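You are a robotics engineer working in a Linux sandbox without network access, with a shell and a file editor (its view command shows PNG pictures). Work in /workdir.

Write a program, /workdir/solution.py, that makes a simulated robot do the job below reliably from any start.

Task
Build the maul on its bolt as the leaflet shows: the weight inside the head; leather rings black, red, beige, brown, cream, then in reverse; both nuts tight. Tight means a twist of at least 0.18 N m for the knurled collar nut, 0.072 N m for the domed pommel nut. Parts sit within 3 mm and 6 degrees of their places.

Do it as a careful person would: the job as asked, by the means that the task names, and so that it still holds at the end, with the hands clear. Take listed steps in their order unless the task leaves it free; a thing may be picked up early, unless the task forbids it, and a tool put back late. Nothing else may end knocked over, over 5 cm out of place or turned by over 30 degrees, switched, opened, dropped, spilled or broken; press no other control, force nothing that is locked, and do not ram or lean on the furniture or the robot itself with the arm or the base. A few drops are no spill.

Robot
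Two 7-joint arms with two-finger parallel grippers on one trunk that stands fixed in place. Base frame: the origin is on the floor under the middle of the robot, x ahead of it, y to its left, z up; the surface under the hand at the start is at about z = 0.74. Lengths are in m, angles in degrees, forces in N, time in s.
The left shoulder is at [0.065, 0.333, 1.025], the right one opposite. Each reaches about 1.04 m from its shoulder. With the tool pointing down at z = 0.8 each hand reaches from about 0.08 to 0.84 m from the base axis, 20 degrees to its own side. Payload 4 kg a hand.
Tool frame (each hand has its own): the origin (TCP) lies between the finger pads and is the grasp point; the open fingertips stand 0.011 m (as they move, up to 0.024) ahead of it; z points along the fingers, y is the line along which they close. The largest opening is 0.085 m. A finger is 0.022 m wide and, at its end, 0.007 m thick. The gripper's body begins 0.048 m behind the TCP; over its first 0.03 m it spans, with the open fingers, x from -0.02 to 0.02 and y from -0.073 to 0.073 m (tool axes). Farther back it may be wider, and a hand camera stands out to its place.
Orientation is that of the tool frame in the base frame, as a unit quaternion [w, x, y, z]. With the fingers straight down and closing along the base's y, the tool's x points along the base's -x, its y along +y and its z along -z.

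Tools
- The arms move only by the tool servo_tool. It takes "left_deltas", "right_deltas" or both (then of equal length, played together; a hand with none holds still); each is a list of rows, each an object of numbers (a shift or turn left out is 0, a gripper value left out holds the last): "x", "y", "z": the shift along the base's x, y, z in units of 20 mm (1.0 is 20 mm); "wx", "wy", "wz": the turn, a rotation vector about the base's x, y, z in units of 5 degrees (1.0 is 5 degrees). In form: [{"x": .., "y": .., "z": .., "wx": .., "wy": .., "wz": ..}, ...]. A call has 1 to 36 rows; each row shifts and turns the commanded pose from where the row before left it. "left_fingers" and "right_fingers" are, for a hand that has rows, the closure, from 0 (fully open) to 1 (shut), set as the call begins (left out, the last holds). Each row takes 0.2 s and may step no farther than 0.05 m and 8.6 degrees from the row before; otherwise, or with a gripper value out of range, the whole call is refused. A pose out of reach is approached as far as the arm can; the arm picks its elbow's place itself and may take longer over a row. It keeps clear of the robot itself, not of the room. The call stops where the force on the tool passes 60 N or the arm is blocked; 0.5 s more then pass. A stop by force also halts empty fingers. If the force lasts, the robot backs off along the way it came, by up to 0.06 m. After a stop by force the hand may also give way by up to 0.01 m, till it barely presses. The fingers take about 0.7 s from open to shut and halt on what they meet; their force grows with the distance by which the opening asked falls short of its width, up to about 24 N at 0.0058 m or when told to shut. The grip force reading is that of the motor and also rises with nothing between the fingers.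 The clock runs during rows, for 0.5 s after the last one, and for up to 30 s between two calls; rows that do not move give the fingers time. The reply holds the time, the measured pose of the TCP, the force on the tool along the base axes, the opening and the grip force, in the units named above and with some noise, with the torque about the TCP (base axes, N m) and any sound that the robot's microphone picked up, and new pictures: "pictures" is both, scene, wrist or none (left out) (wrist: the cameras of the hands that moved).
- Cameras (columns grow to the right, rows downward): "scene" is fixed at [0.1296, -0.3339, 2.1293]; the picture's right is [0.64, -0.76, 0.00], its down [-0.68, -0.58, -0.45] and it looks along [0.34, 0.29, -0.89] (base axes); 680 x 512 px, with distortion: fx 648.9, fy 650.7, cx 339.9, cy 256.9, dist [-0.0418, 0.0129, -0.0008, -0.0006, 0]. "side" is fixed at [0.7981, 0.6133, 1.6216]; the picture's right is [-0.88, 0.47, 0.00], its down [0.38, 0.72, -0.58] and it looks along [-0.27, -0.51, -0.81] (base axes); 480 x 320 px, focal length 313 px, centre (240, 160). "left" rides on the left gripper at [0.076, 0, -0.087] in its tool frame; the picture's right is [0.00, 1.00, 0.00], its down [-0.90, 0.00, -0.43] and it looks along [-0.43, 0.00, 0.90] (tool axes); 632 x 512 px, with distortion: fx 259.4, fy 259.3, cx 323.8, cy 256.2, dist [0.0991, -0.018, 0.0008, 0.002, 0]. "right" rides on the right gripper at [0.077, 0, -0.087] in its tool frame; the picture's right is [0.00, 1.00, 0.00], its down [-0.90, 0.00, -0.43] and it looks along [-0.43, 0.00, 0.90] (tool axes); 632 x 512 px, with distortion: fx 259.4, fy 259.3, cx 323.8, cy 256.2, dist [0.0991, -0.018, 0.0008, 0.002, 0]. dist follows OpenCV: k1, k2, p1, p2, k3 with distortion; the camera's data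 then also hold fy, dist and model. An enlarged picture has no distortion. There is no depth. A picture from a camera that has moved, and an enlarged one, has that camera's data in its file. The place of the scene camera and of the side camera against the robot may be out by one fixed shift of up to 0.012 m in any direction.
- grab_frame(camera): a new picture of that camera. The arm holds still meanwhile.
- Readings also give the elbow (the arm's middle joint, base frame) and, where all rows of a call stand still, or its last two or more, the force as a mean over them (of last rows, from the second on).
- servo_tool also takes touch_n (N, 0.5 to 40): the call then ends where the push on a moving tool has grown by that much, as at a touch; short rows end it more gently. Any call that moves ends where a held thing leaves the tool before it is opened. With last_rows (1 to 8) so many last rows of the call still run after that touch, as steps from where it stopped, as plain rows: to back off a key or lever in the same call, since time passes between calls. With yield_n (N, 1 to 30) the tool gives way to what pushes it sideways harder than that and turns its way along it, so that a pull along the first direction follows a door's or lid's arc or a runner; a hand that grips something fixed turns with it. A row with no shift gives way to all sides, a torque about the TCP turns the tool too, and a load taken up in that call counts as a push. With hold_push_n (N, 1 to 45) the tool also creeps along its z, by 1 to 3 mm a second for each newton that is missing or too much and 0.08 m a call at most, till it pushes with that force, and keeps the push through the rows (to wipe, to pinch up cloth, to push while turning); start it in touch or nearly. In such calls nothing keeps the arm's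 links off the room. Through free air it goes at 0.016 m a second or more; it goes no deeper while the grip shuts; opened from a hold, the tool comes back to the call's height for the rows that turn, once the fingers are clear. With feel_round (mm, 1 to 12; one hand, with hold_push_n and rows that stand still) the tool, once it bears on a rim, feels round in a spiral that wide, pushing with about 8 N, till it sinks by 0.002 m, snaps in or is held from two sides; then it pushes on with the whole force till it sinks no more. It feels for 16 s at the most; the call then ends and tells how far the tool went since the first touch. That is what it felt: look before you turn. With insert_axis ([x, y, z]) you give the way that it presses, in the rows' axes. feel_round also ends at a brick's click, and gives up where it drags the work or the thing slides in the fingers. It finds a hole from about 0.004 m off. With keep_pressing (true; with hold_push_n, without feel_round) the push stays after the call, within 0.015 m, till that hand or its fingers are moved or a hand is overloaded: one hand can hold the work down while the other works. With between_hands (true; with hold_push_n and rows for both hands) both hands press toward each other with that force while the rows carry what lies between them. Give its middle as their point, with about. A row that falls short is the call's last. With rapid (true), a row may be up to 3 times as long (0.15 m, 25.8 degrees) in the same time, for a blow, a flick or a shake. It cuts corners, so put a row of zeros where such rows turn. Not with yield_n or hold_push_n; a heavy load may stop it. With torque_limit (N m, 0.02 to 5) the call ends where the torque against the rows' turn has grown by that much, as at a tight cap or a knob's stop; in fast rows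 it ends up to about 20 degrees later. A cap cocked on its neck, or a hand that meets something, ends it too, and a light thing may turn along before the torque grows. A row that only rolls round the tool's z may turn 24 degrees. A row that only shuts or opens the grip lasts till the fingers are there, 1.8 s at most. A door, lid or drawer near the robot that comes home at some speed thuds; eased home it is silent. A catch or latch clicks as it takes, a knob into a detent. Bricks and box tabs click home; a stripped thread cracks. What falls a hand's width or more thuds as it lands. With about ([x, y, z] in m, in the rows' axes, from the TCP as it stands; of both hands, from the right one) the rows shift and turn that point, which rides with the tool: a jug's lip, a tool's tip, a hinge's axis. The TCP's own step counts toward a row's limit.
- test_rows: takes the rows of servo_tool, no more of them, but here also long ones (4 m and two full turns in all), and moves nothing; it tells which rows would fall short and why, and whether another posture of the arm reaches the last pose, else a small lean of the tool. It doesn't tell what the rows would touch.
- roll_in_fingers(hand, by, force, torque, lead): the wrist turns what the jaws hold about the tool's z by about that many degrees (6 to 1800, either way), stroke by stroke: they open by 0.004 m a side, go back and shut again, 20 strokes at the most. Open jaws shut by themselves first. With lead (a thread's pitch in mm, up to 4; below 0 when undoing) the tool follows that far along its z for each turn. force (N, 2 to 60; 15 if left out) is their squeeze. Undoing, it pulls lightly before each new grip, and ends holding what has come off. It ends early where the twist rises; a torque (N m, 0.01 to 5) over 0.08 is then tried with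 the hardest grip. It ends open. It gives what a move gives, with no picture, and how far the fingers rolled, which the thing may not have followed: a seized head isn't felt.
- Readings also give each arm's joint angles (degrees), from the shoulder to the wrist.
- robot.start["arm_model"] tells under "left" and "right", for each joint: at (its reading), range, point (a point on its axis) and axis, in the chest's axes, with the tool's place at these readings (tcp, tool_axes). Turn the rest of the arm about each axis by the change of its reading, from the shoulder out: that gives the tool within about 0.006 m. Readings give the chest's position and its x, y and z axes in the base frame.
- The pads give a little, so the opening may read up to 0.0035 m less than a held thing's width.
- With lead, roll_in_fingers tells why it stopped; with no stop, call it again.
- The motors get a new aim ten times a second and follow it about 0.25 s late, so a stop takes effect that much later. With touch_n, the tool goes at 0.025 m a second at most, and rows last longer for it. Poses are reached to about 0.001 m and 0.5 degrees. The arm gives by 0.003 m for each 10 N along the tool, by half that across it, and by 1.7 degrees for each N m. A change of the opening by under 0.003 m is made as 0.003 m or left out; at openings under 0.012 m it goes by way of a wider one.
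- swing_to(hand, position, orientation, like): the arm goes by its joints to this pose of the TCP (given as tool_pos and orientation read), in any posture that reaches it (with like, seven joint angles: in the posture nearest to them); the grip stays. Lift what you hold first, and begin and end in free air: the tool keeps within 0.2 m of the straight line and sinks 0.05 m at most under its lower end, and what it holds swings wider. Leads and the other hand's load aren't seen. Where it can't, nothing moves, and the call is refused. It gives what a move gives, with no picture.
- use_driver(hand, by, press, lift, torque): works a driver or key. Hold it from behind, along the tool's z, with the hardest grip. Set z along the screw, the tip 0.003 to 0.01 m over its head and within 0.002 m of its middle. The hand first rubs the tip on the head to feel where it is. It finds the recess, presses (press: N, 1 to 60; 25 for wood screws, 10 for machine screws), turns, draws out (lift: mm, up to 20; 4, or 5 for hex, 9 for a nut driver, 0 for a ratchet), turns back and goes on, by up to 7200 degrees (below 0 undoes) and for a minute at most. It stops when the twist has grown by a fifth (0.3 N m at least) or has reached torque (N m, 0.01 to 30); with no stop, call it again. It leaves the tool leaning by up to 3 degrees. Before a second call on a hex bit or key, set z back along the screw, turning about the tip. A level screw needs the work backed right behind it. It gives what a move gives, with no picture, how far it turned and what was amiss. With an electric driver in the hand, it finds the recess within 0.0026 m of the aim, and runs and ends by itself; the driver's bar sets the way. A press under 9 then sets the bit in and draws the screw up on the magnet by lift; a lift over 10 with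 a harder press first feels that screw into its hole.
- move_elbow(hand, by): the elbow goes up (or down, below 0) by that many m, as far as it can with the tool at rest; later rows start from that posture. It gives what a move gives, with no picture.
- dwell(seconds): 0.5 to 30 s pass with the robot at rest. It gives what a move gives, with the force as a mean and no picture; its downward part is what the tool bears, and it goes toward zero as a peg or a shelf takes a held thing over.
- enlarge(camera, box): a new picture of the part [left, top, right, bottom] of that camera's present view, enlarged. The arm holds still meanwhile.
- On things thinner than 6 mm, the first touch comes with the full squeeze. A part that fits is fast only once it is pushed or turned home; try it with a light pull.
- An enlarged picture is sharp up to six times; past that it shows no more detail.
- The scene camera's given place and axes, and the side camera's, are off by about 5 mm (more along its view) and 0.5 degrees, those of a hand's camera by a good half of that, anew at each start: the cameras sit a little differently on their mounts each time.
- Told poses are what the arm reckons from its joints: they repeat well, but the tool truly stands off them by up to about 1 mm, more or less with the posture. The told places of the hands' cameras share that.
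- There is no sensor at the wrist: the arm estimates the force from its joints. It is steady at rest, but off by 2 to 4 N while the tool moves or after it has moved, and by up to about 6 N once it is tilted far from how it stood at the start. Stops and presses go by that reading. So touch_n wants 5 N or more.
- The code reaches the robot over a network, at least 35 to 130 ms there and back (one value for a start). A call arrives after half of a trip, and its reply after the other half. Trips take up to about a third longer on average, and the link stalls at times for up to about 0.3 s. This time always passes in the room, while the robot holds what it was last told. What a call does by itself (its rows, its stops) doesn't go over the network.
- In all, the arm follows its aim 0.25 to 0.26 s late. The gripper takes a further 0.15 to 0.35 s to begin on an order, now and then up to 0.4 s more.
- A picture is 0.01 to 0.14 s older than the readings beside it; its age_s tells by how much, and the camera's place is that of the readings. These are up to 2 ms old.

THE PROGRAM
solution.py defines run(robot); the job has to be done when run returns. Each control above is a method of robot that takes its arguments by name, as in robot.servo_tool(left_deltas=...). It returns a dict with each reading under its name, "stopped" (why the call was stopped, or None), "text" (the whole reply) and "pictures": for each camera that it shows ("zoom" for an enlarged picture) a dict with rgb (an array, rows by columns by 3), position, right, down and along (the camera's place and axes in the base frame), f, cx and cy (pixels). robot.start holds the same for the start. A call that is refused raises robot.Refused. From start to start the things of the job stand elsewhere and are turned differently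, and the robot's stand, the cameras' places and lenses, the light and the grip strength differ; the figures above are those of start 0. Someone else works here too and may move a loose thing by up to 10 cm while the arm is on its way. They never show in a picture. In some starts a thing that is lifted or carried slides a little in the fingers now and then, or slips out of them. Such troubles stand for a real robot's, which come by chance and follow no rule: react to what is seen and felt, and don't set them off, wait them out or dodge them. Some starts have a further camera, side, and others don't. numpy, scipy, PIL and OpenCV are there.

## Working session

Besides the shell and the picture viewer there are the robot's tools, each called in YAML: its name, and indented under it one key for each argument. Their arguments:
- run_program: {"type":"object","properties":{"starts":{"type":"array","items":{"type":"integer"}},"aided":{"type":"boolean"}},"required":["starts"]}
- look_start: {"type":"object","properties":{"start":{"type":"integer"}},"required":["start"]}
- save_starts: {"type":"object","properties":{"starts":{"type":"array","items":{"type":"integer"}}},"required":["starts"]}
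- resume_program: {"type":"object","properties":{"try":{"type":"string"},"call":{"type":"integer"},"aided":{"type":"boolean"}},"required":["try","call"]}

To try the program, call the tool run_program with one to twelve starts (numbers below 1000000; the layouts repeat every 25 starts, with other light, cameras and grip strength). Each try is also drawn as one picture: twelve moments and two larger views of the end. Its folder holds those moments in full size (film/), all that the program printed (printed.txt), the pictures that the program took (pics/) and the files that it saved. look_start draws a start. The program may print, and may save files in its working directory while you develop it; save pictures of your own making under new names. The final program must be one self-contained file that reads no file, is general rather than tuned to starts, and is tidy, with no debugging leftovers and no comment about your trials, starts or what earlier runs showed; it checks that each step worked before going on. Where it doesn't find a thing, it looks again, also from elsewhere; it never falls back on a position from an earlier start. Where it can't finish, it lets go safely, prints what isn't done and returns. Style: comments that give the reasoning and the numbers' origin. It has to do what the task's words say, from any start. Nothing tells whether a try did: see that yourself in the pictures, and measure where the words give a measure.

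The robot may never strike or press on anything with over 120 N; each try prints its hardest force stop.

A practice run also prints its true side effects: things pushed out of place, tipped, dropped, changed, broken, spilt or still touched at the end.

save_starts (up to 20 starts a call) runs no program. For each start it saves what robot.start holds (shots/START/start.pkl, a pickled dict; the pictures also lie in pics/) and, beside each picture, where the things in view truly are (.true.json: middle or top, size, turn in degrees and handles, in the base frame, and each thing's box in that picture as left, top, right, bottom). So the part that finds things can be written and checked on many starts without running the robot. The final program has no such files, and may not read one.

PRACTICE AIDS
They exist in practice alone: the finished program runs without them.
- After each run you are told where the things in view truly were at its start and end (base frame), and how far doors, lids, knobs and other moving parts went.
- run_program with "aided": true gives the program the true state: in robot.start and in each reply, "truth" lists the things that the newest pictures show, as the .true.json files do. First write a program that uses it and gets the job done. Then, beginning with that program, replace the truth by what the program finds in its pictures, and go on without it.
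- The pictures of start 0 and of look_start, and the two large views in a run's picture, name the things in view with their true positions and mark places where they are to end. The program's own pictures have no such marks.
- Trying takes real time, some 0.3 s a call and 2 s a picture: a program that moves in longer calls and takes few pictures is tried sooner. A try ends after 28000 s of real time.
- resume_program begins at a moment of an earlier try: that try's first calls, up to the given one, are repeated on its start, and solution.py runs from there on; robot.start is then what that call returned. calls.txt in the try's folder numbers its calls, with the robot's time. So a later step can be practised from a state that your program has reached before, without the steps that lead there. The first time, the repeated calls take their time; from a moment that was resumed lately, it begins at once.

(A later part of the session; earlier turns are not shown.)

```bash
cd /workdir; python3 -c "
import cv2,pickle,numpy as np
d=pickle.load(open('shots/0/start.pkl','rb'))
im=d['pictures']['scene']['rgb'][:,:,::-1]
cv2.imwrite('view/a.png',cv2.resize(im[80:470,180:580],None,fx=3,fy=3,interpolation=cv2.INTER_CUBIC))
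ims=[pickle.load(open(f'shots/{s}/start.pkl','rb'))['pictures']['scene']['rgb'][:,:,::-1] for s in range(1,7)]
cv2.imwrite('view/b.png',np.vstack([np.hstack(ims[:3]),np.hstack(ims[3:])]))
"
```

```text
(no output)
```

View /workdir/view/a.png

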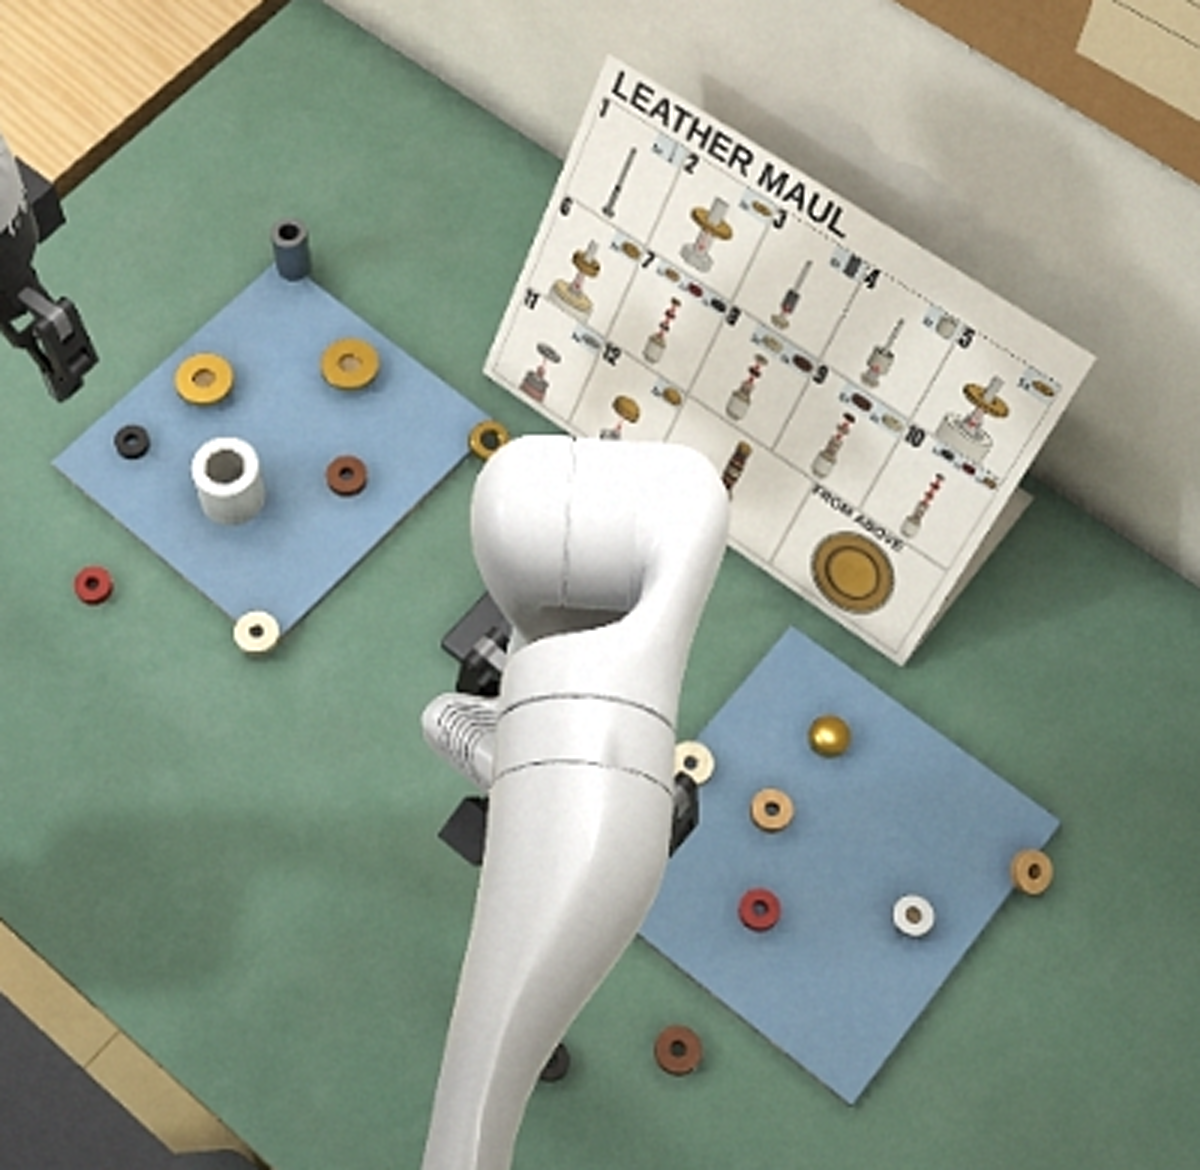

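View /workdir/view/b.png

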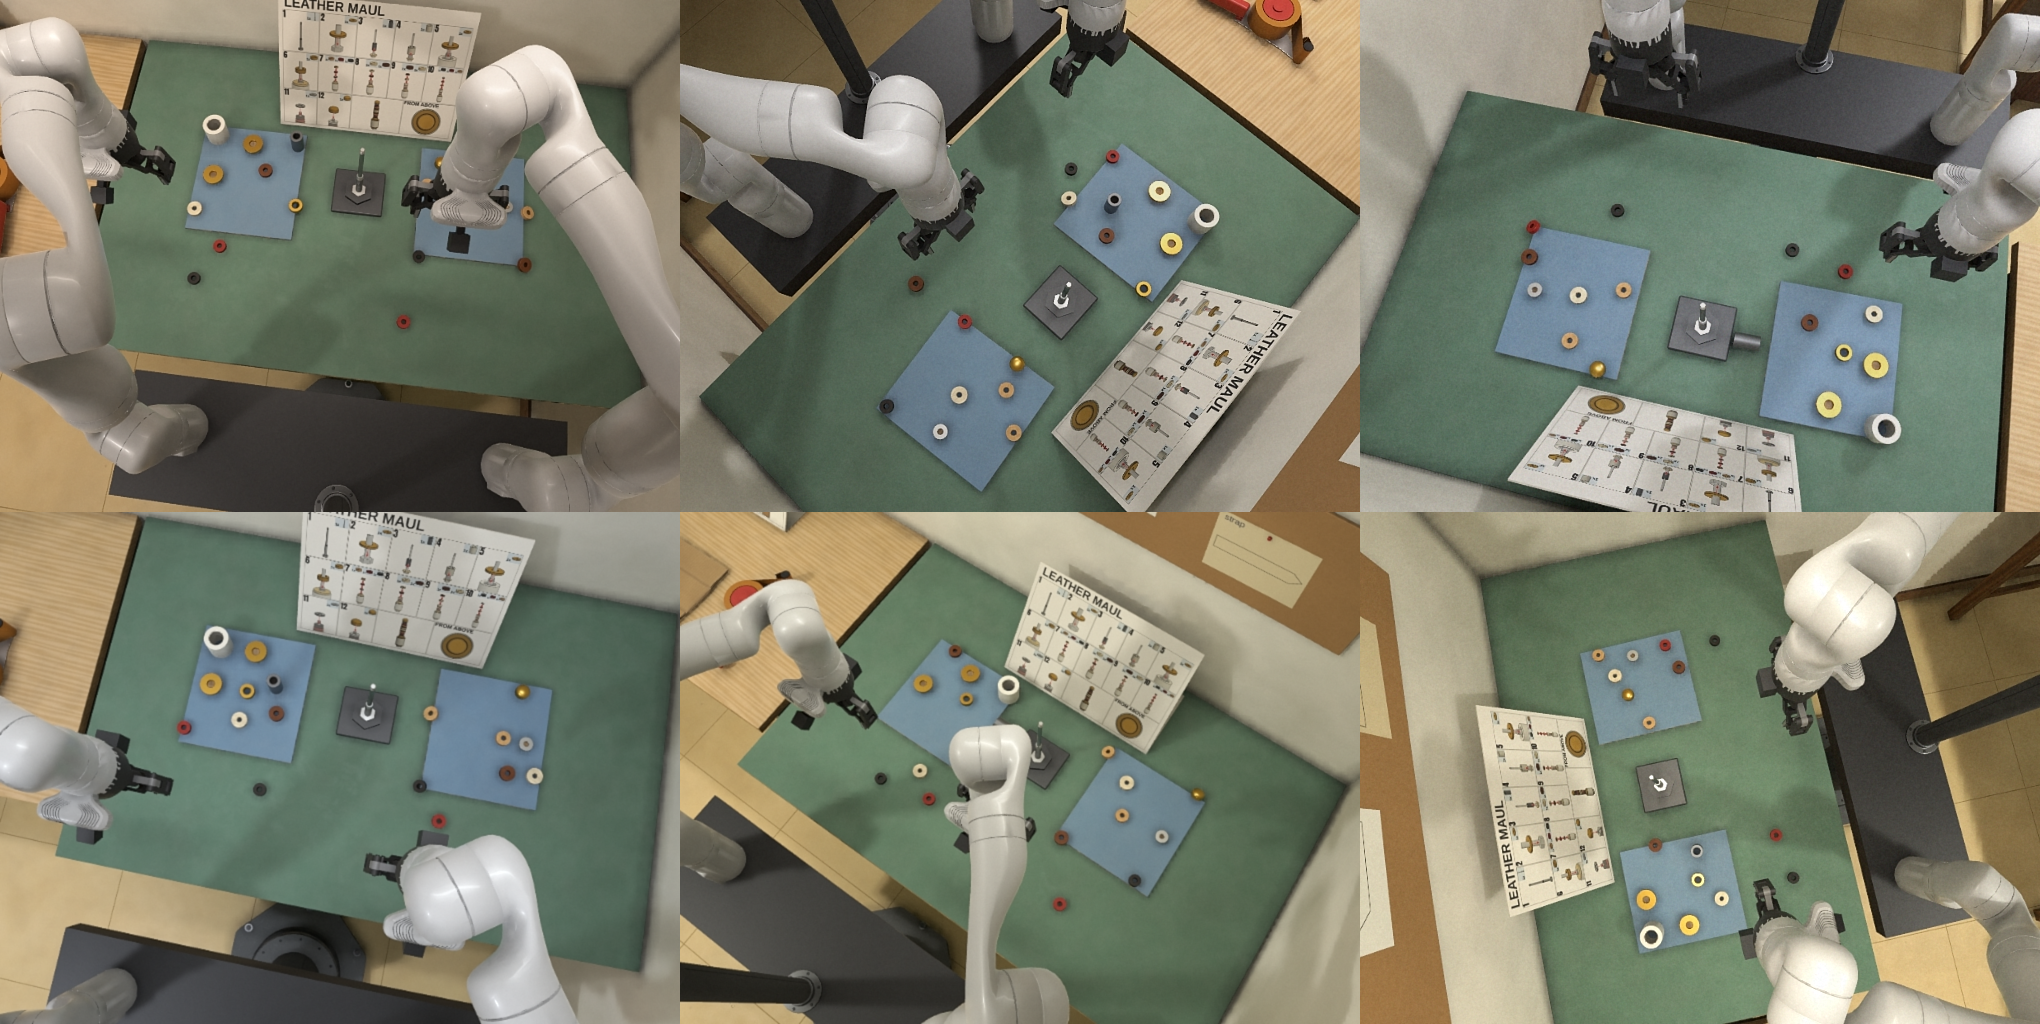

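```bash
cd /workdir; cat > solution.py <<'E'
import numpy as np, cv2
def run(robot):
    print(dir(robot))
    r=robot.enlarge(camera='scene',box=[270,0,490,150]); print(r['text'], {k:(v if k!='rgb' else v.shape) for k,v in r['pictures']['zoom'].items()})
    for b in ([275,0,385,75],[375,0,485,80],[275,45,385,135],[365,50,475,145],[325,135,400,225]):
        r=robot.enlarge(camera='scene',box=b)
    r=robot.enlarge(camera='left',box=[200,180,420,360]); print(r['text'], {k:(v if k!='rgb' else v.shape) for k,v in r['pictures']['zoom'].items()})
    r=robot.grab_frame(camera='right'); print(r.keys(), r['text'])
    r=robot.servo_tool(left_deltas=[{'z':-1}]*5,pictures='wrist'); print(r.keys(), r['text'])
    print(r.get('truth'))
    r=robot.test_rows(left_deltas=[{'z':-1}]*5); print(r)
E
```

```text
(no output)
```

run_program:
  starts: [1]
  aided: true

```text
start 1: the program ran to its end; ended at 3 s after 10 calls; force stops 0; side effects: none; picture: runs/003_start1/film.png
truly, at the start (base frame, m): brass head plate middle [0.625, 0.375, 0.759], turned -90.0 degrees; nylon head middle [0.734, 0.385, 0.774], turned -5.0 degrees; brass head plate middle [0.715, 0.295, 0.759], turned -90.0 degrees; steel weight middle [0.726, 0.188, 0.774], turned -1.0 degrees; black leather ring middle [0.484, -0.122, 0.751], turned -131.0 degrees; red leather ring middle [0.457, 0.331, 0.745], turned -33.0 degrees; beige leather ring middle [0.659, -0.129, 0.753], turned -95.0 degrees; brown leather ring middle [0.652, 0.255, 0.753], turned -137.0 degrees; cream leather ring middle [0.646, -0.253, 0.753], turned -41.0 degrees; cream leather ring middle [0.537, 0.403, 0.753], turned -61.0 degrees; brown leather ring middle [0.492, -0.362, 0.751], turned 125.0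 degrees; beige leather ring middle [0.619, -0.367, 0.751], turned -148.0 degrees; red leather ring middle [0.333, -0.101, 0.745], turned -67.0 degrees; black leather ring middle [0.375, 0.375, 0.745], turned -39.0 degrees; butt washer middle [0.625, -0.315, 0.758], turned -90.0 degrees; knurled collar nut middle [0.571, 0.171, 0.754], turned -89.0 degrees
truly, at the end (base frame, m): brass head plate middle [0.625, 0.375, 0.759], turned -90.0 degrees; nylon head middle [0.734, 0.385, 0.774], turned -5.0 degrees; brass head plate middle [0.715, 0.295, 0.759], turned -90.0 degrees; steel weight middle [0.726, 0.188, 0.774], turned -1.0 degrees; black leather ring middle [0.484, -0.122, 0.751], turned -131.0 degrees; red leather ring middle [0.457, 0.331, 0.745], turned -33.0 degrees; beige leather ring middle [0.659, -0.129, 0.753], turned -95.0 degrees; brown leather ring middle [0.652, 0.255, 0.753], turned -137.0 degrees; cream leather ring middle [0.646, -0.253, 0.753], turned -41.0 degrees; cream leather ring middle [0.537, 0.403, 0.753], turned -61.0 degrees; brown leather ring middle [0.492, -0.362, 0.751], turned 125.0 degrees; beige leather ring middle [0.619, -0.367, 0.751], turned -148.0 degrees; red leather ring middle [0.333, -0.101, 0.745], turned -67.0 degrees; black leather ring middle [0.375, 0.375, 0.745], turned -39.0 degrees; butt washer middle [0.625, -0.315, 0.758], turned -90.0 degrees; knurled collar nut middle [0.571, 0.171, 0.754], turned -89.0 degrees
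z': [0.748, 0.76]}]
{'stopped': None, 'text': 'every row is in reach', 'every row is in reach': '', 'truth': [{'name': 'brass head plate', 'centre': [0.625, 0.375, 0.759], 'size': [0.048, 0.048, 0.006], 'yaw': -90.0, 'tilt': 0, 'foot_top_z': [0.756, 0.762]}, {'name': 'nylon head', 'centre': [0.734, 0.385, 0.774], 'size': [0.052, 0.052, 0.052], 'yaw': -5.0, 'tilt': 0, 'foot_top_z': [0.748, 0.8]}, {'name': 'brass head plate', 'centre': [0.715, 0.295, 0.759], 'size': [0.048, 0.048, 0.006], 'yaw': -90.0, 'tilt': 0, 'foot_top_z': [0.756, 0.762]}, {'name': 'steel weight', 'centre': [0.726, 0.188, 0.774], 'size': [0.03, 0.03, 0.052], 'yaw': -1.0, 'tilt': 0, 'foot_top_z': [0.748, 0.8]}, {'name': 'black leather ring', 'centre': [0.484, -0.122, 0.751], 'size': [0.028, 0.028, 0.01], 'yaw': -131.0, 'tilt': 26, 'foot_top_z': [0.737, 0.764]}, {'name': 'red leather ring', 'centre': [0.457, 0.331, 0.745], 'size': [0.029, 0.029, 0.01], 'yaw': -33.0, 'tilt': 0, 'foot_top_z': [0.74, 0.75]}, {'name': 'beige leather ring', 'centre': [0.659, -0.129, 0.753], 'size': [0.031, 0.031, 0.01], 'yaw': -95.0, 'tilt': 0, 'foot_top_z': [0.748, 0.758]}, {'name': 'brown leather ring', 'centre': [0.652, 0.255, 0.753], 'size': [0.033, 0.033, 0.01], 'yaw': -137.0, 'tilt': 0, 'foot_top_z': [0.748, 0.758]}, {'name': 'cream leather ring', 'centre': [0.646, -0.253, 0.753], 'size': [0.034, 0.034, 0.01], 'yaw': -41.0, 'tilt': 0, 'foot_top_z': [0.748, 0.758]}, {'name': 'cream leather ring', 'centre': [0.537, 0.403, 0.753], 'size': [0.034, 0.034, 0.01], 'yaw': -61.0, 'tilt': 0, 'foot_top_z': [0.748, 0.758]}, {'name': 'brown leather ring', 'centre': [0.492, -0.362, 0.751], 'size': [0.033, 0.033, 0.01], 'yaw': 125.0, 'tilt': 24, 'foot_top_z': [0.738, 0.765]}, {'name': 'beige leather ring', 'centre': [0.619, -0.367, 0.751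], 'size': [0.031, 0.031, 0.01], 'yaw': -148.0, 'tilt': 23, 'foot_top_z': [0.738, 0.764]}, {'name': 'red leather ring', 'centre': [0.333, -0.101, 0.745], 'size': [0.029, 0.029, 0.01], 'yaw': -67.0, 'tilt': 0, 'foot_top_z': [0.74, 0.75]}, {'name': 'black leather ring', 'centre': [0.375, 0.375, 0.745], 'size': [0.028, 0.028, 0.01], 'yaw': -39.0, 'tilt': 0, 'foot_top_z': [0.74, 0.75]}, {'name': 'butt washer', 'centre': [0.625, -0.315, 0.758], 'size': [0.03, 0.03, 0.005], 'yaw': -90.0, 'tilt': 0, 'foot_top_z': [0.756, 0.761]}, {'name': 'knurled collar nut', 'centre': [0.571, 0.171, 0.754], 'size': [0.032, 0.032, 0.012], 'yaw': -89.0, 'tilt': 0, 'foot_top_z': [0.748, 0.76]}], 'pictures': {}}
```

```bash
cd /workdir; ls -R runs/003_start1; cut -c1-700 runs/003_start1/printed.txt | head -120; cat runs/003_start1/calls.txt; python3 -c "
import cv2,glob,numpy as np
f=sorted(glob.glob('runs/003_start1/pics/*zoom*.png'));print(f)
for x in f: print(cv2.imread(x).shape)
"
```

```text
runs/003_start1:
calls.txt
film
film.png
pics
printed.txt
solution.py

runs/003_start1/film:
00_0s.png
01_0s.png
02_0s.png
03_0s.png
04_0s.png
05_0s.png
06_3s.png
07_3s.png
08_3s.png
09_3s.png
10_3s.png
11_3s.png

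runs/003_start1/pics:
000_left.json
000_left.png
000_right.json
000_right.png
000_scene.json
000_scene.png
000_side.json
000_side.png
001_zoom.json
001_zoom.png
002_zoom.json
002_zoom.png
003_zoom.json
003_zoom.png
004_zoom.json
004_zoom.png
005_zoom.json
005_zoom.png
006_zoom.json
006_zoom.png
007_zoom.json
007_zoom.png
008_right.json
008_right.png
009_left.json
009_left.png
['Refused', '__class__', '__delattr__', '__dict__', '__dir__', '__doc__', '__eq__', '__firstlineno__', '__format__', '__ge__', '__getattr__', '__getattribute__', '__getstate__', '__gt__', '__hash__', '__init__', '__init_subclass__', '__le__', '__lt__', '__module__', '__ne__', '__new__', '__reduce__', '__reduce_ex__', '__repr__', '__setattr__', '__sizeof__', '__static_attributes__', '__str__', '__subclasshook__', '__weakref__', '_answer', '_n', 'start']
3.05 times; it has an f, cx and cy of its own {'position': array([0.1432, 0.0246, 1.8483]), 'right': array([ 0.1203, -0.9927,  0.    ]), 'down': array([-0.9535, -0.1155, -0.2785]), 'along': array([ 0.2765,  0.0335, -0.9604]), 'f': 1535.1, 'cx': 215.2, 'cy': 808.5, 'age_s': 0.019, 'rgb': (513, 680, 3)}
2.87 times; it has an f, cx and cy of its own {'position': array([0.4037, 0.4044, 1.1423]), 'right': array([6.e-04, 1.e+00, 7.e-04]), 'down': array([ 9.022e-01, -8.000e-04,  4.315e-01]), 'along': array([ 4.315e-01,  4.000e-04, -9.022e-01]), 'f': 744.8, 'cx': 354.4, 'cy': 217.1, 'age_s': 0.026, 'rgb': (511, 632, 3)}
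dict_keys(['stopped', 'text', 'taken', 'truth', 'pictures']) taken
dict_keys(['stopped', 'text', 't', 'left_tool_pos', 'left_orientation', 'left_wrist_force', 'left_moment', 'left_gripper_width', 'left_grasp_force', 'left_joint angles', 'left_elbow', 'right_tool_pos', 'right_orientation', 'right_wrist_force', 'right_moment', 'right_gripper_width', 'right_grasp_force', 'right_joint angles', 'right_elbow', "left joints allow a turn about the tool's z of", 'chest position', 'chest axes', 'truth', 'pictures']) t: 2.6
left_tool_pos: [0.4799, 0.4038, 0.9549]
left_orientation: [0.001, 0.001, 1.0, 0.0]
left_wrist_force: [-0.3, 0.2, 0.7]
left_moment: [0.05, -0.04, 0.02]
left_gripper_width: 0.0851
left_grasp_force: 0.1
left_joint angles: [21.2, 24.8, 44.6, 99.2, -19.2, 63.8, -150.5]
left_elbow: [0.2309, 0.2711, 1.4049]
right_tool_pos: [0.4458, -0.1127, 1.1167]
right_orientation: [0.0, 0.0, 1.0, 0.0]
right_wrist_force: [0.1, -0.3, -0.3]
right_moment: [0.02, 0.06, -0.02]
right_gripper_width: 0.0851
right_grasp_force: 0.1
right_joint angles: [11.4, 20.0, -27.3, 71.4, 9.0, 90.7, 142.7]
right_elbow: [0.2001, -0.308, 1.4211]
left joints allow a turn about the tool's z of: [360.0, -70.0]
chest position: [-0.0001, 0.0, 1.0247]
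chest axes: [[1.0, 0.0, 0.0], [0.0, 1.0, 0.0], [0.0, 0.0, 1.0]]
[{'name': 'brass head plate', 'centre': [0.625, 0.375, 0.759], 'size': [0.048, 0.048, 0.006], 'yaw': -90.0, 'tilt': 0, 'foot_top_z': [0.756, 0.762]}, {'name': 'nylon head', 'centre': [0.734, 0.385, 0.774], 'size': [0.052, 0.052, 0.052], 'yaw': -5.0, 'tilt': 0, 'foot_top_z': [0.748, 0.8]}, {'name': 'brass head plate', 'centre': [0.715, 0.295, 0.759], 'size': [0.048, 0.048, 0.006], 'yaw': -90.0, 'tilt': 0, 'foot_top_z': [0.756, 0.762]}, {'name': 'steel weight', 'centre': [0.726, 0.188, 0.774], 'size': [0.03, 0.03, 0.052], 'yaw': -1.0, 'tilt': 0, 'foot_top_z': [0.748, 0.8]}, {'name': 'black leather ring', 'centre': [0.484, -0.122, 0.751], 'size': [0.028, 0.028, 0.01], 'yaw': -131.0, 'tilt': 26,
{'stopped': None, 'text': 'every row is in reach', 'every row is in reach': '', 'truth': [{'name': 'brass head plate', 'centre': [0.625, 0.375, 0.759], 'size': [0.048, 0.048, 0.006], 'yaw': -90.0, 'tilt': 0, 'foot_top_z': [0.756, 0.762]}, {'name': 'nylon head', 'centre': [0.734, 0.385, 0.774], 'size': [0.052, 0.052, 0.052], 'yaw': -5.0, 'tilt': 0, 'foot_top_z': [0.748, 0.8]}, {'name': 'brass head plate', 'centre': [0.715, 0.295, 0.759], 'size': [0.048, 0.048, 0.006], 'yaw': -90.0, 'tilt': 0, 'foot_top_z': [0.756, 0.762]}, {'name': 'steel weight', 'centre': [0.726, 0.188, 0.774], 'size': [0.03, 0.03, 0.052], 'yaw': -1.0, 'tilt': 0, 'foot_top_z': [0.748, 0.8]}, {'name': 'black leather ring', '
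1 0.1 s enlarge
2 0.2 s enlarge
3 0.3 s enlarge
4 0.4 s enlarge
5 0.6 s enlarge
6 0.7 s enlarge
7 0.8 s enlarge
8 0.9 s grab_frame
9 2.6 s servo_tool
10 2.7 s test_rows
['runs/003_start1/pics/001_zoom.png', 'runs/003_start1/pics/002_zoom.png', 'runs/003_start1/pics/003_zoom.png', 'runs/003_start1/pics/004_zoom.png', 'runs/003_start1/pics/005_zoom.png', 'runs/003_start1/pics/006_zoom.png', 'runs/003_start1/pics/007_zoom.png']
(513, 680, 3)
(513, 680, 3)
(513, 680, 3)
(513, 680, 3)
(513, 680, 3)
(513, 680, 3)
(511, 632, 3)
```

```bash
cd /workdir; python3 -c "
import cv2,glob,numpy as np
f=sorted(glob.glob('runs/003_start1/pics/*zoom*.png'))
i=[cv2.imread(x) for x in f]
cv2.imwrite('view/a.png',np.vstack([np.hstack(i[1:3]),np.hstack(i[3:5])]))
cv2.imwrite('view/b.png',np.hstack([i[5][:511],i[6]]))
"
```

```text
(no output)
```

View /workdir/view/a.png

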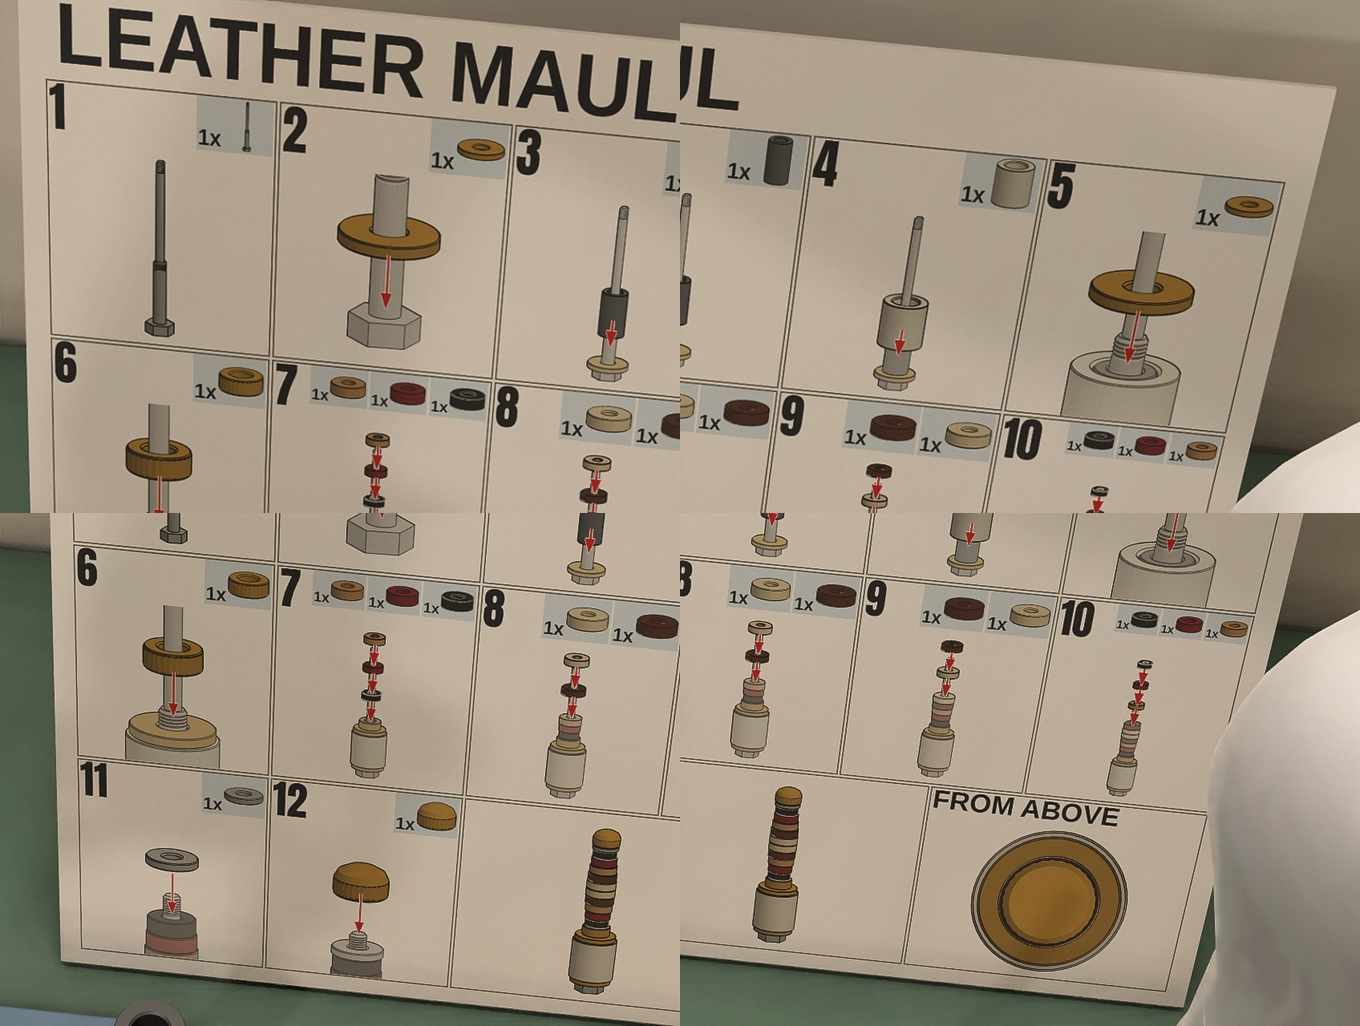

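View /workdir/view/b.png

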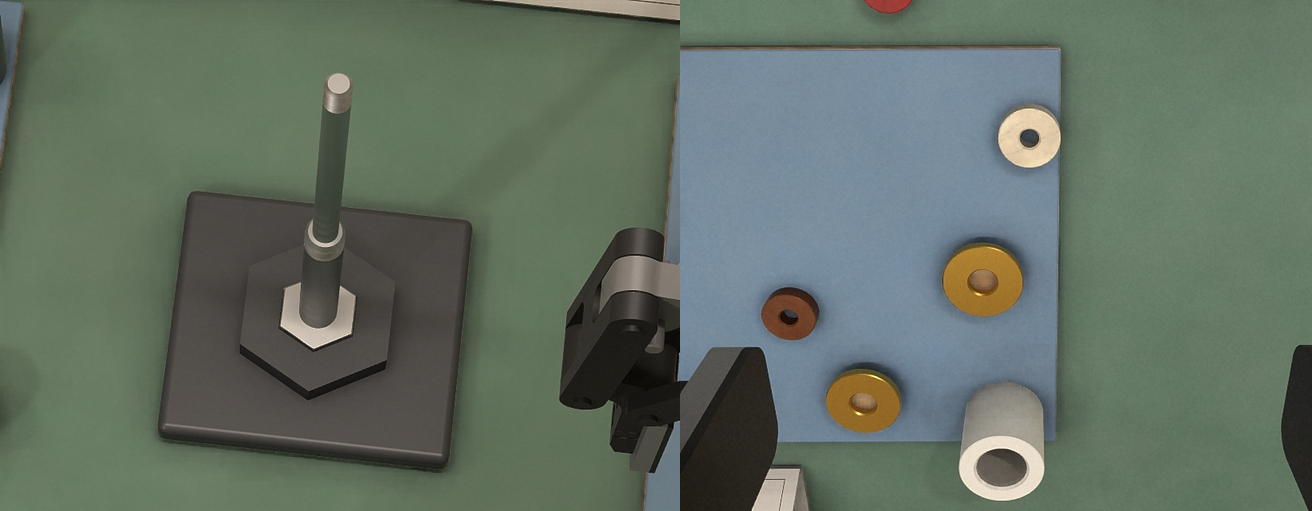

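look_start:
  start: 3

```text
t: 0.0
left_tool_pos: [0.5113, 0.1849, 1.0491]
left_orientation: [0.0, 0.0, 1.0, 0.0]
left_wrist_force: [0.0, 0.0, 0.0]
left_moment: [0.0, 0.0, 0.0]
left_gripper_width: 0.0852
left_grasp_force: 0.1
left_joint angles: [-4.8, 27.3, -37.0, 75.9, 16.2, 82.0, 148.6]
left_elbow: [0.249, 0.3521, 1.4]
right_tool_pos: [0.3863, -0.2486, 1.1549]
right_orientation: [0.0, 0.0, 1.0, 0.001]
right_wrist_force: [0.0, 0.0, 0.0]
right_moment: [0.0, 0.0, 0.0]
right_gripper_width: 0.0852
right_grasp_force: 0.0
right_joint angles: [128.3, -31.2, 72.2, 84.9, 30.3, 103.4, 128.8]
right_elbow: [0.199, -0.4911, 1.3881]
chest position: [-0.0, -0.0, 1.0249]
chest axes: [[1.0, -0.0002, 0.0], [0.0002, 1.0, 0.0], [0.0, 0.0, 1.0]]
pictures: runs/004_start3/pics/000_scene.png, runs/004_start3/pics/000_right.png, runs/004_start3/pics/000_left.png, runs/004_start3/pics/000_side.png
```

```bash
cd /workdir; cat > dev/common.py <<'E'
import pickle,json,glob,numpy as np,cv2
def load(s): return pickle.load(open(f'/workdir/shots/{s}/start.pkl','rb'))
def truth(s):
    th={}
    for f in glob.glob(f'/workdir/shots/{s}/pics/*.true.json'):
        for t in json.load(open(f))['things']:
            th[(t['name'],tuple(t['centre']))]=t
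    return [th[k] for k in sorted(th)]
def project(c,P):
    P=np.asarray(P,float)-np.array(c['position'])
    x=P@np.array(c['right']);y=P@np.array(c['down']);z=P@np.array(c['along'])
    x=x/z;y=y/z
    if 'dist' in c:
        k1,k2,p1,p2,k3=c['dist'];r2=x*x+y*y;g=1+k1*r2+k2*r2*r2+k3*r2**3
        x,y=x*g+2*p1*x*y+p2*(r2+2*x*x),y*g+p1*(r2+2*y*y)+2*p2*x*y
    return np.stack([c['f']*x+c['cx'],c.get('fy',c['f'])*y+c['cy']],-1)
def ortho(c,z,x0,x1,y0,y1,res):
    xs=np.arange(x1,x0,-res);ys=np.arange(y1,y0,-res)
    X,Y=np.meshgrid(xs,ys,indexing='ij')
    uv=project(c,np.stack([X,Y,np.full_like(X,z)],-1)).astype(np.float32)
    return cv2.remap(c['rgb'],uv[...,0],uv[...,1],cv2.INTER_CUBIC)
def loadpic(p):
    c=json.load(open(p.replace('.png','.json')));c['rgb']=cv2.imread(p)[:,:,::-1].copy()
    for k in('position','right','down','along'):c[k]=np.array(c[k])
    return c
E
cat > dev/t2.py <<'E'
from common import *
ims=[]
for s in range(25):
    d=load(s);c=d['pictures']['scene']
    im=ortho(c,0.75,0.25,0.95,-0.62,0.55,0.0022)[:,:,::-1].copy()
    cv2.putText(im,str(s),(5,20),0,0.7,(0,255,255),2);ims.append(im)
ims+= [ims[0]*0]*3
rows=[np.hstack(ims[i:i+4]) for i in range(0,28,4)]
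cv2.imwrite('../view/a.png',np.vstack(rows[:4]));cv2.imwrite('../view/b.png',np.vstack(rows[4:]))
E
cd dev; python3 t2.py
```

```text
(no output)
```

View /workdir/view/a.png

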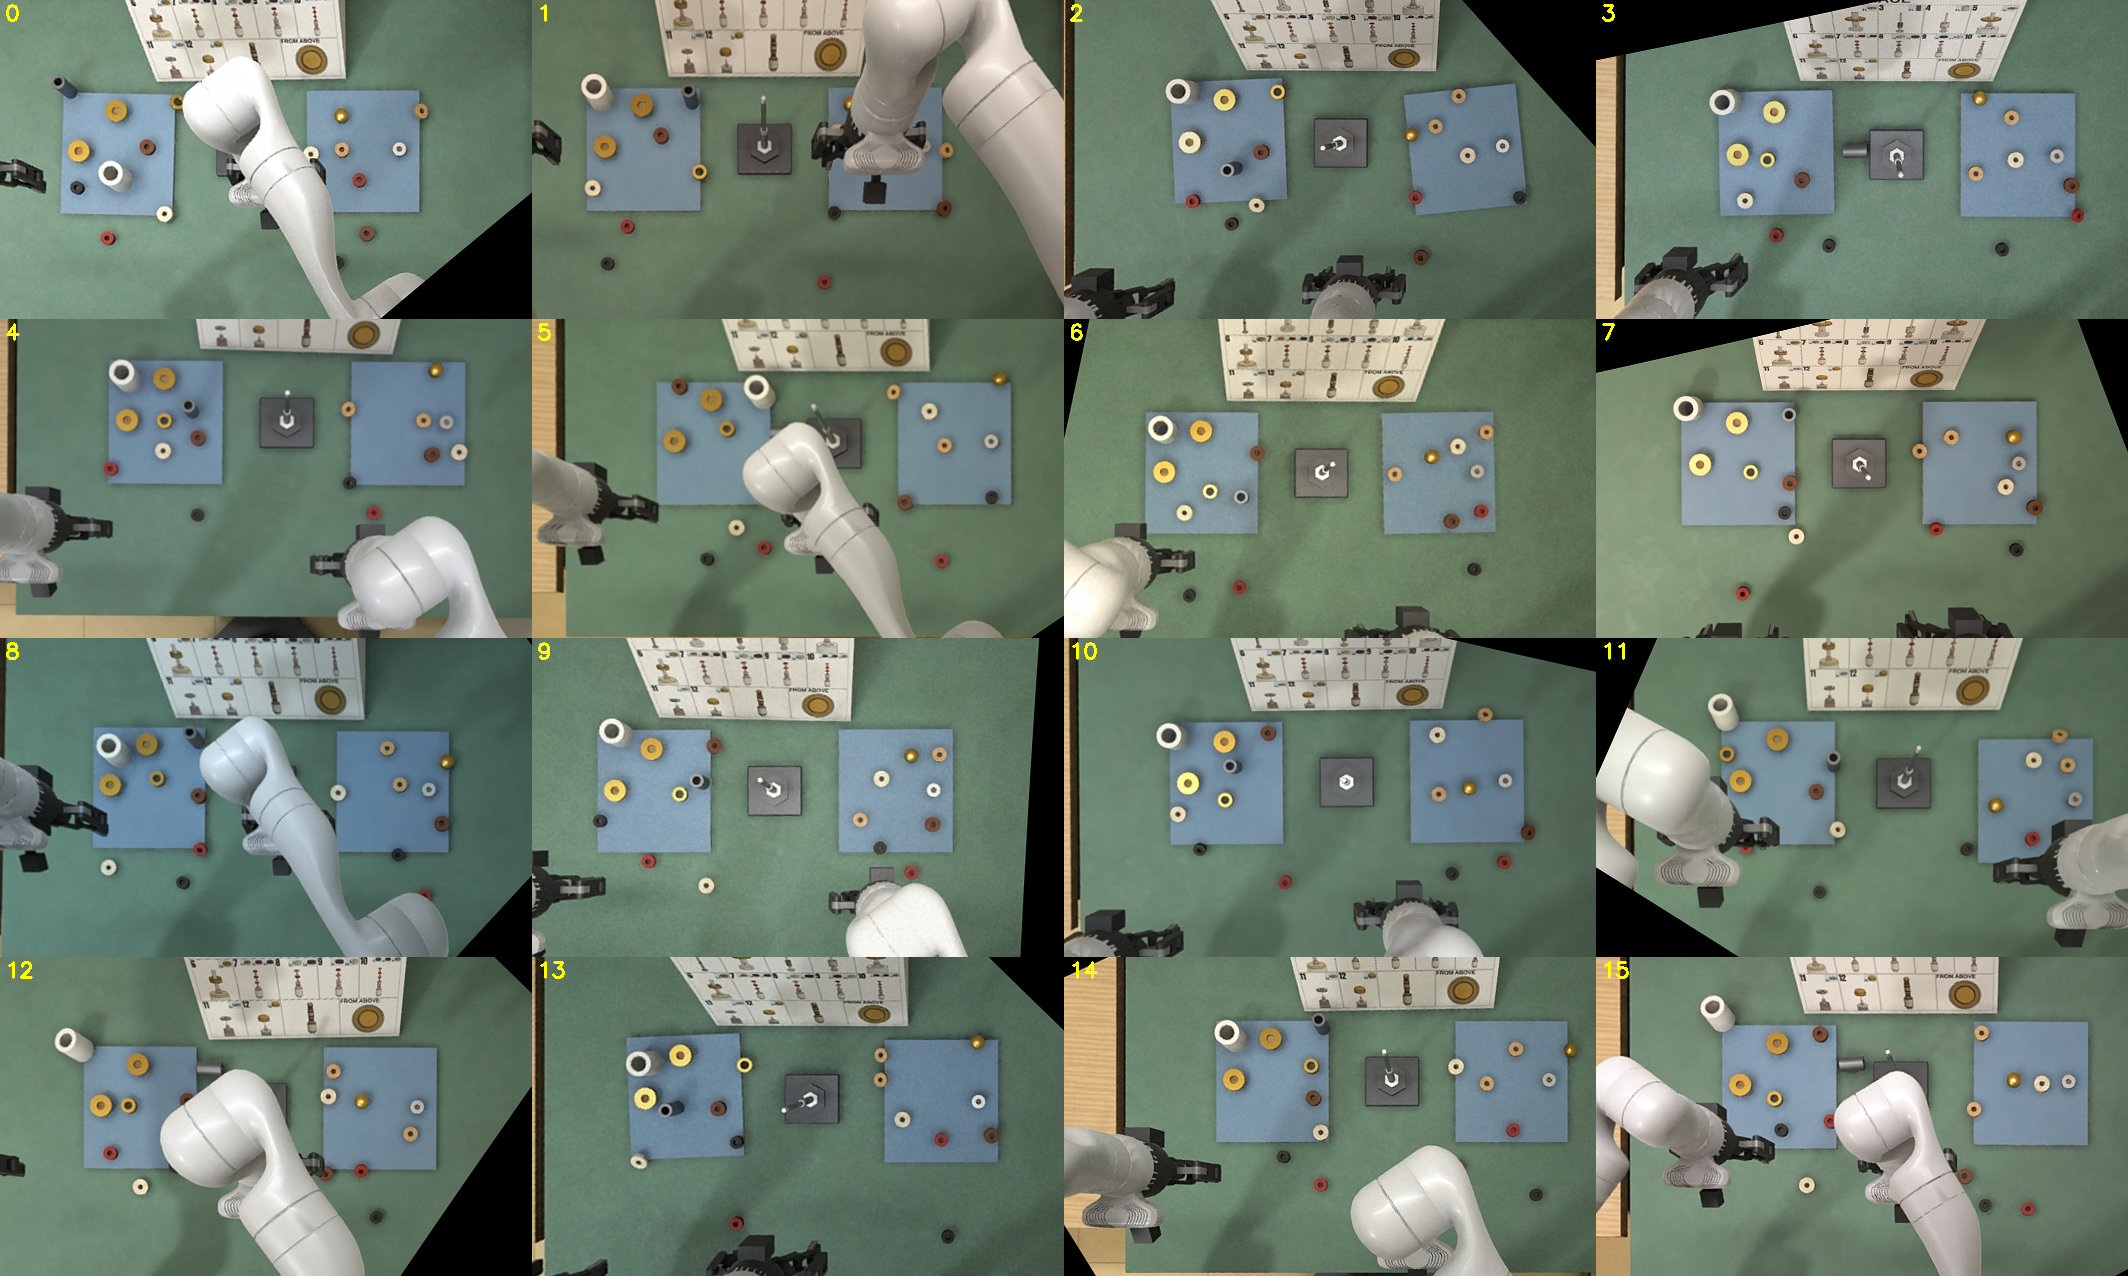

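View /workdir/view/b.png

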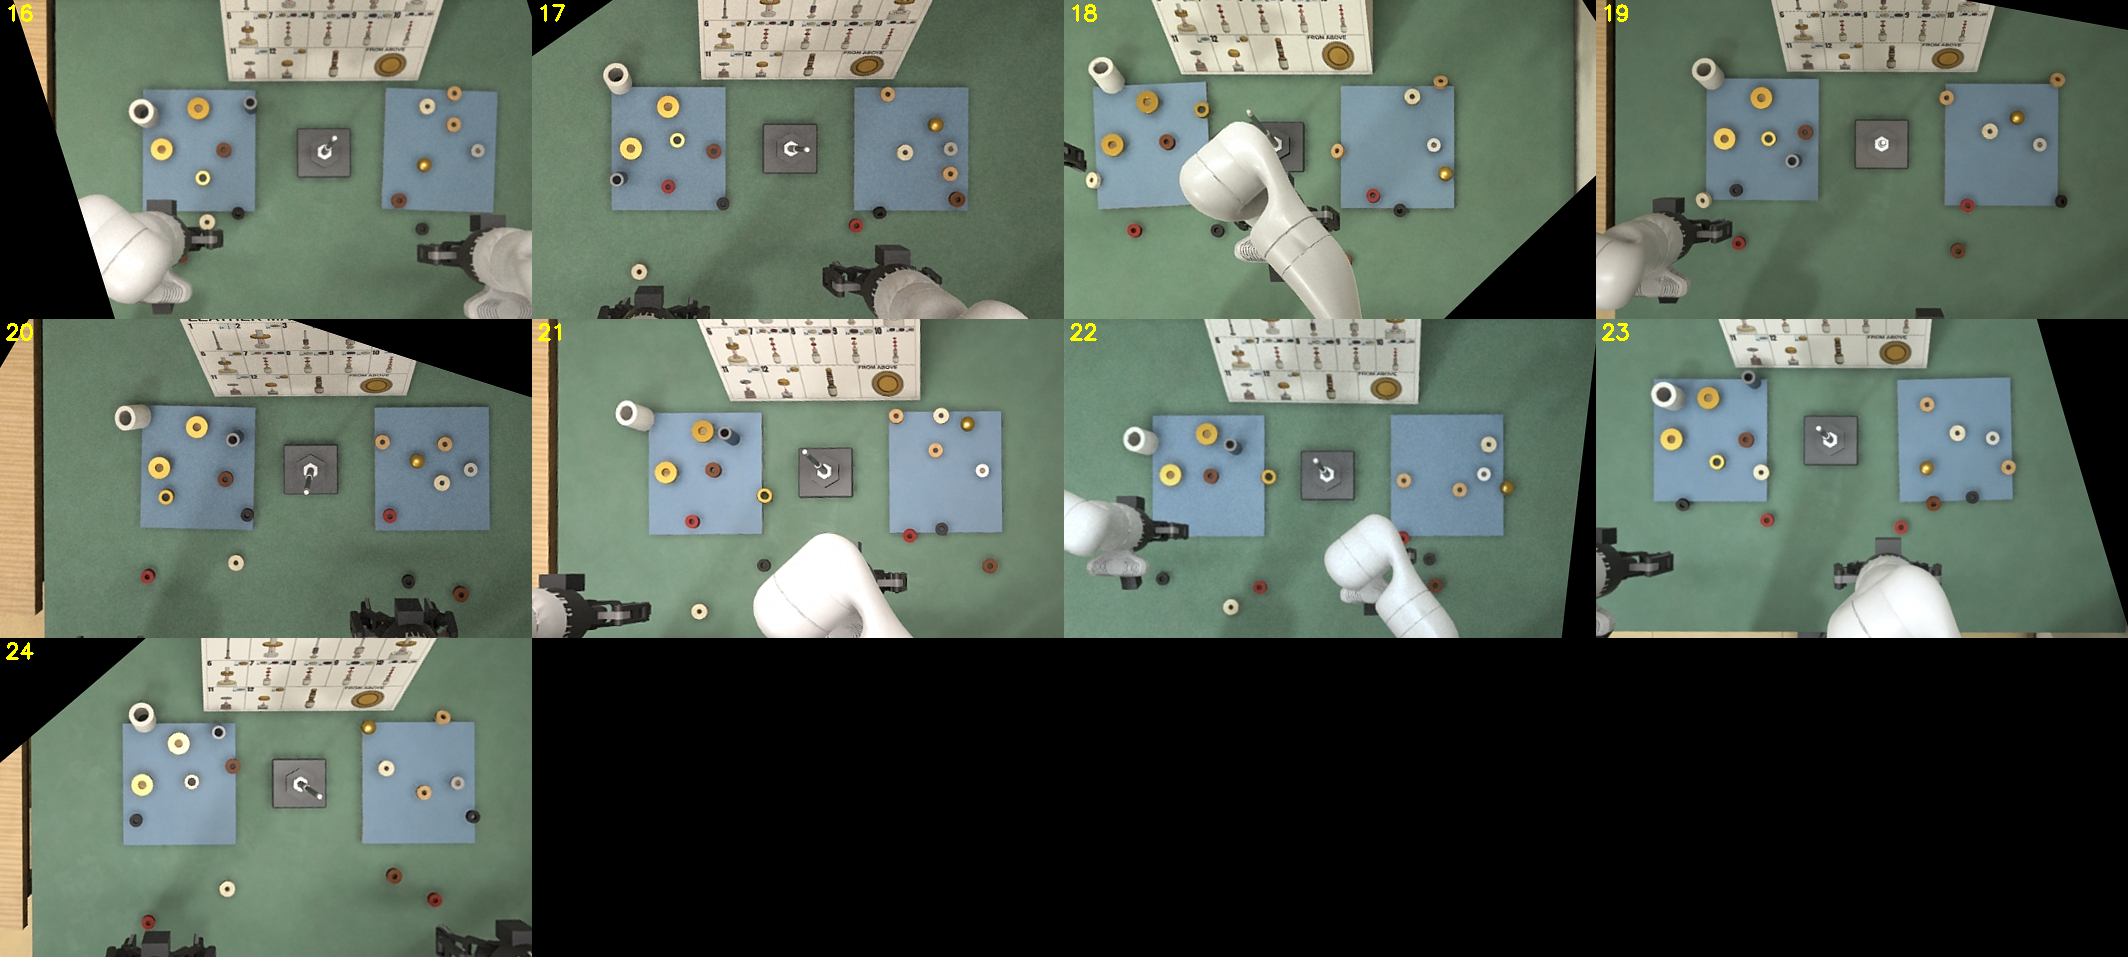

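```bash
cd /workdir; cat > dev/lib0.py <<'E'
import numpy as np, cv2, pickle
from scipy.spatial.transform import Rotation as Rot
def rz(a): return Rot.from_euler('z',a,degrees=True).as_matrix()
def ry(a): return Rot.from_euler('y',a,degrees=True).as_matrix()
DOWN=np.diag([-1.,1,-1])
def frame(yaw=0,tilt=0):
    # tilt>0: fingers point forward (+x), camera on the lower side
    return rz(yaw)@ry(-tilt)@DOWN
class Bot:
    def __init__(s,robot):
        s.r=robot; s.last=dict(robot.start)
    def upd(s,r):
        s.last.update(r); return r
    def pose(s,h):
        q=s.last[h+'_orientation']
        return np.array(s.last[h+'_tool_pos']),Rot.from_quat([q[1],q[2],q[3],q[0]]).as_matrix()
    def rows(s,h,p,R=None,step=0.03,ang=7):
        p0,R0=s.pose(h)
        d=np.array(p)-p0
        w=np.zeros(3) if R is None else Rot.from_matrix(R@R0.T).as_rotvec(degrees=True)
        n=int(max(1,np.ceil(np.linalg.norm(d)/step),np.ceil(np.linalg.norm(w)/ang)))
        return [dict(zip(('x','y','z','wx','wy','wz'),map(float,[*(d/n/0.02),*(w/n/5)])))]*n
    def move(s,h,p,R=None,step=0.03,ang=7,fingers=None,**k):
        rows=s.rows(h,p,R,step,ang)
        if fingers is not None: k[h+'_fingers']=fingers
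        while rows:
            r=s.upd(s.r.servo_tool(**{h+'_deltas':rows[:36]},**k)); rows=rows[36:]
            if r['stopped']: print('STOP',r['stopped']); break
        return r
    def grip(s,h,c,n=4,**k):
        return s.upd(s.r.servo_tool(**{h+'_deltas':[{'x':0}]*n,h+'_fingers':c},**k))
    def show(s,h,tag=''):
        l=s.last; print(tag,'t',l['t'],l[h+'_tool_pos'],l[h+'_orientation'],'F',l[h+'_wrist_force'],'M',l[h+'_moment'],'w',l[h+'_gripper_width'],l[h+'_grasp_force'],l[h+'_joint angles'],l['stopped'])
    def zoom(s,cam,P,half,c=None):
        "enlarge about base point P, half = half width in m"
        if cam in('left','right'):
            p,R=s.pose(cam); c0=s.r.start['pictures'][cam]
            if not hasattr(s,'mount'): s.mount={}
            if cam not in s.mount:
                q=s.r.start[cam+'_orientation'];R0=Rot.from_quat([q[1],q[2],q[3],q[0]]).as_matrix()
                s.mount[cam]=(R0.T@(c0['position']-s.r.start[cam+'_tool_pos']),[R0.T@c0[k] for k in('right','down','along')])
            o,ax=s.mount[cam]; c=dict(c0,position=p+R@o,right=R@ax[0],down=R@ax[1],along=R@ax[2])
        else: c=s.r.start['pictures'][cam]
        v=np.array(P)-c['position']; z=v@c['along']
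        u=c['f']*(v@c['right'])/z+c['cx']; w=c['f']*(v@c['down'])/z+c['cy']; hw=c['f']*half/z
        return s.r.enlarge(camera=cam,box=[int(u-hw),int(w-hw*.8),int(u+hw),int(w+hw*.8)])['pictures']['zoom']
def find(r,name,i=0):
    return [t for t in r['truth'] if t['name']==name][i]
E
cat > dev/e1.py <<'E'
def run(robot):
    b=Bot(robot)
    B=np.array([0.625,0.03,0.85])
    b.move('right',[0.45,-0.25,1.05],frame(0,0))
    b.move('left',[0.5,0.03,1.05],frame(0,0)); b.show('left')
    b.move('left',[0.52,0.03,0.93],frame(0,60),pictures='wrist'); b.show('left')
    for z in(0.95,0.90,0.84,0.78): b.zoom('left',[0.625,0.03,z],0.04)
    b.move('left',[0.52,0.03,1.05],frame(0,0))
    b.move('left',[0.625,0.03,1.02],frame(0,0),pictures='wrist'); b.show('left')
    b.zoom('left',[0.625,0.03,0.95],0.04)
    b.move('left',[0.625,0.03,1.02],frame(-90,0),pictures='wrist'); b.show('left')
    b.zoom('left',[0.625,0.03,0.95],0.04)
    b.move('left',[0.625,0.25,1.02],frame(0,0))
    for n in('brass head plate','nylon head','steel weight','knurled collar nut','brown leather ring'):
        P=np.array(find(robot.start,n)['centre'])
        b.move('left',P+[0.03,0,0.11],frame(0,0),pictures='wrist'); b.show('left',n)
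        b.zoom('left',P,0.04)
    b.move('left',[0.45,0.3,1.0],frame(0,0))
    for P in([0.625,-0.315,0.758],[0.72,-0.155,0.758],[0.484,-0.122,0.751]):
        P=np.array(P)
        b.move('right',P+[0.03,0,0.11],frame(0,0),pictures='wrist'); b.show('right')
        b.zoom('right',P,0.04)
    b.grip('right',1,pictures='wrist'); b.show('right')
    for c in (0.8,0.6,0.4,0.2): b.grip('right',c); b.show('right',c)
E
cat dev/lib0.py dev/e1.py > solution.py
```

```text
(no output)
```

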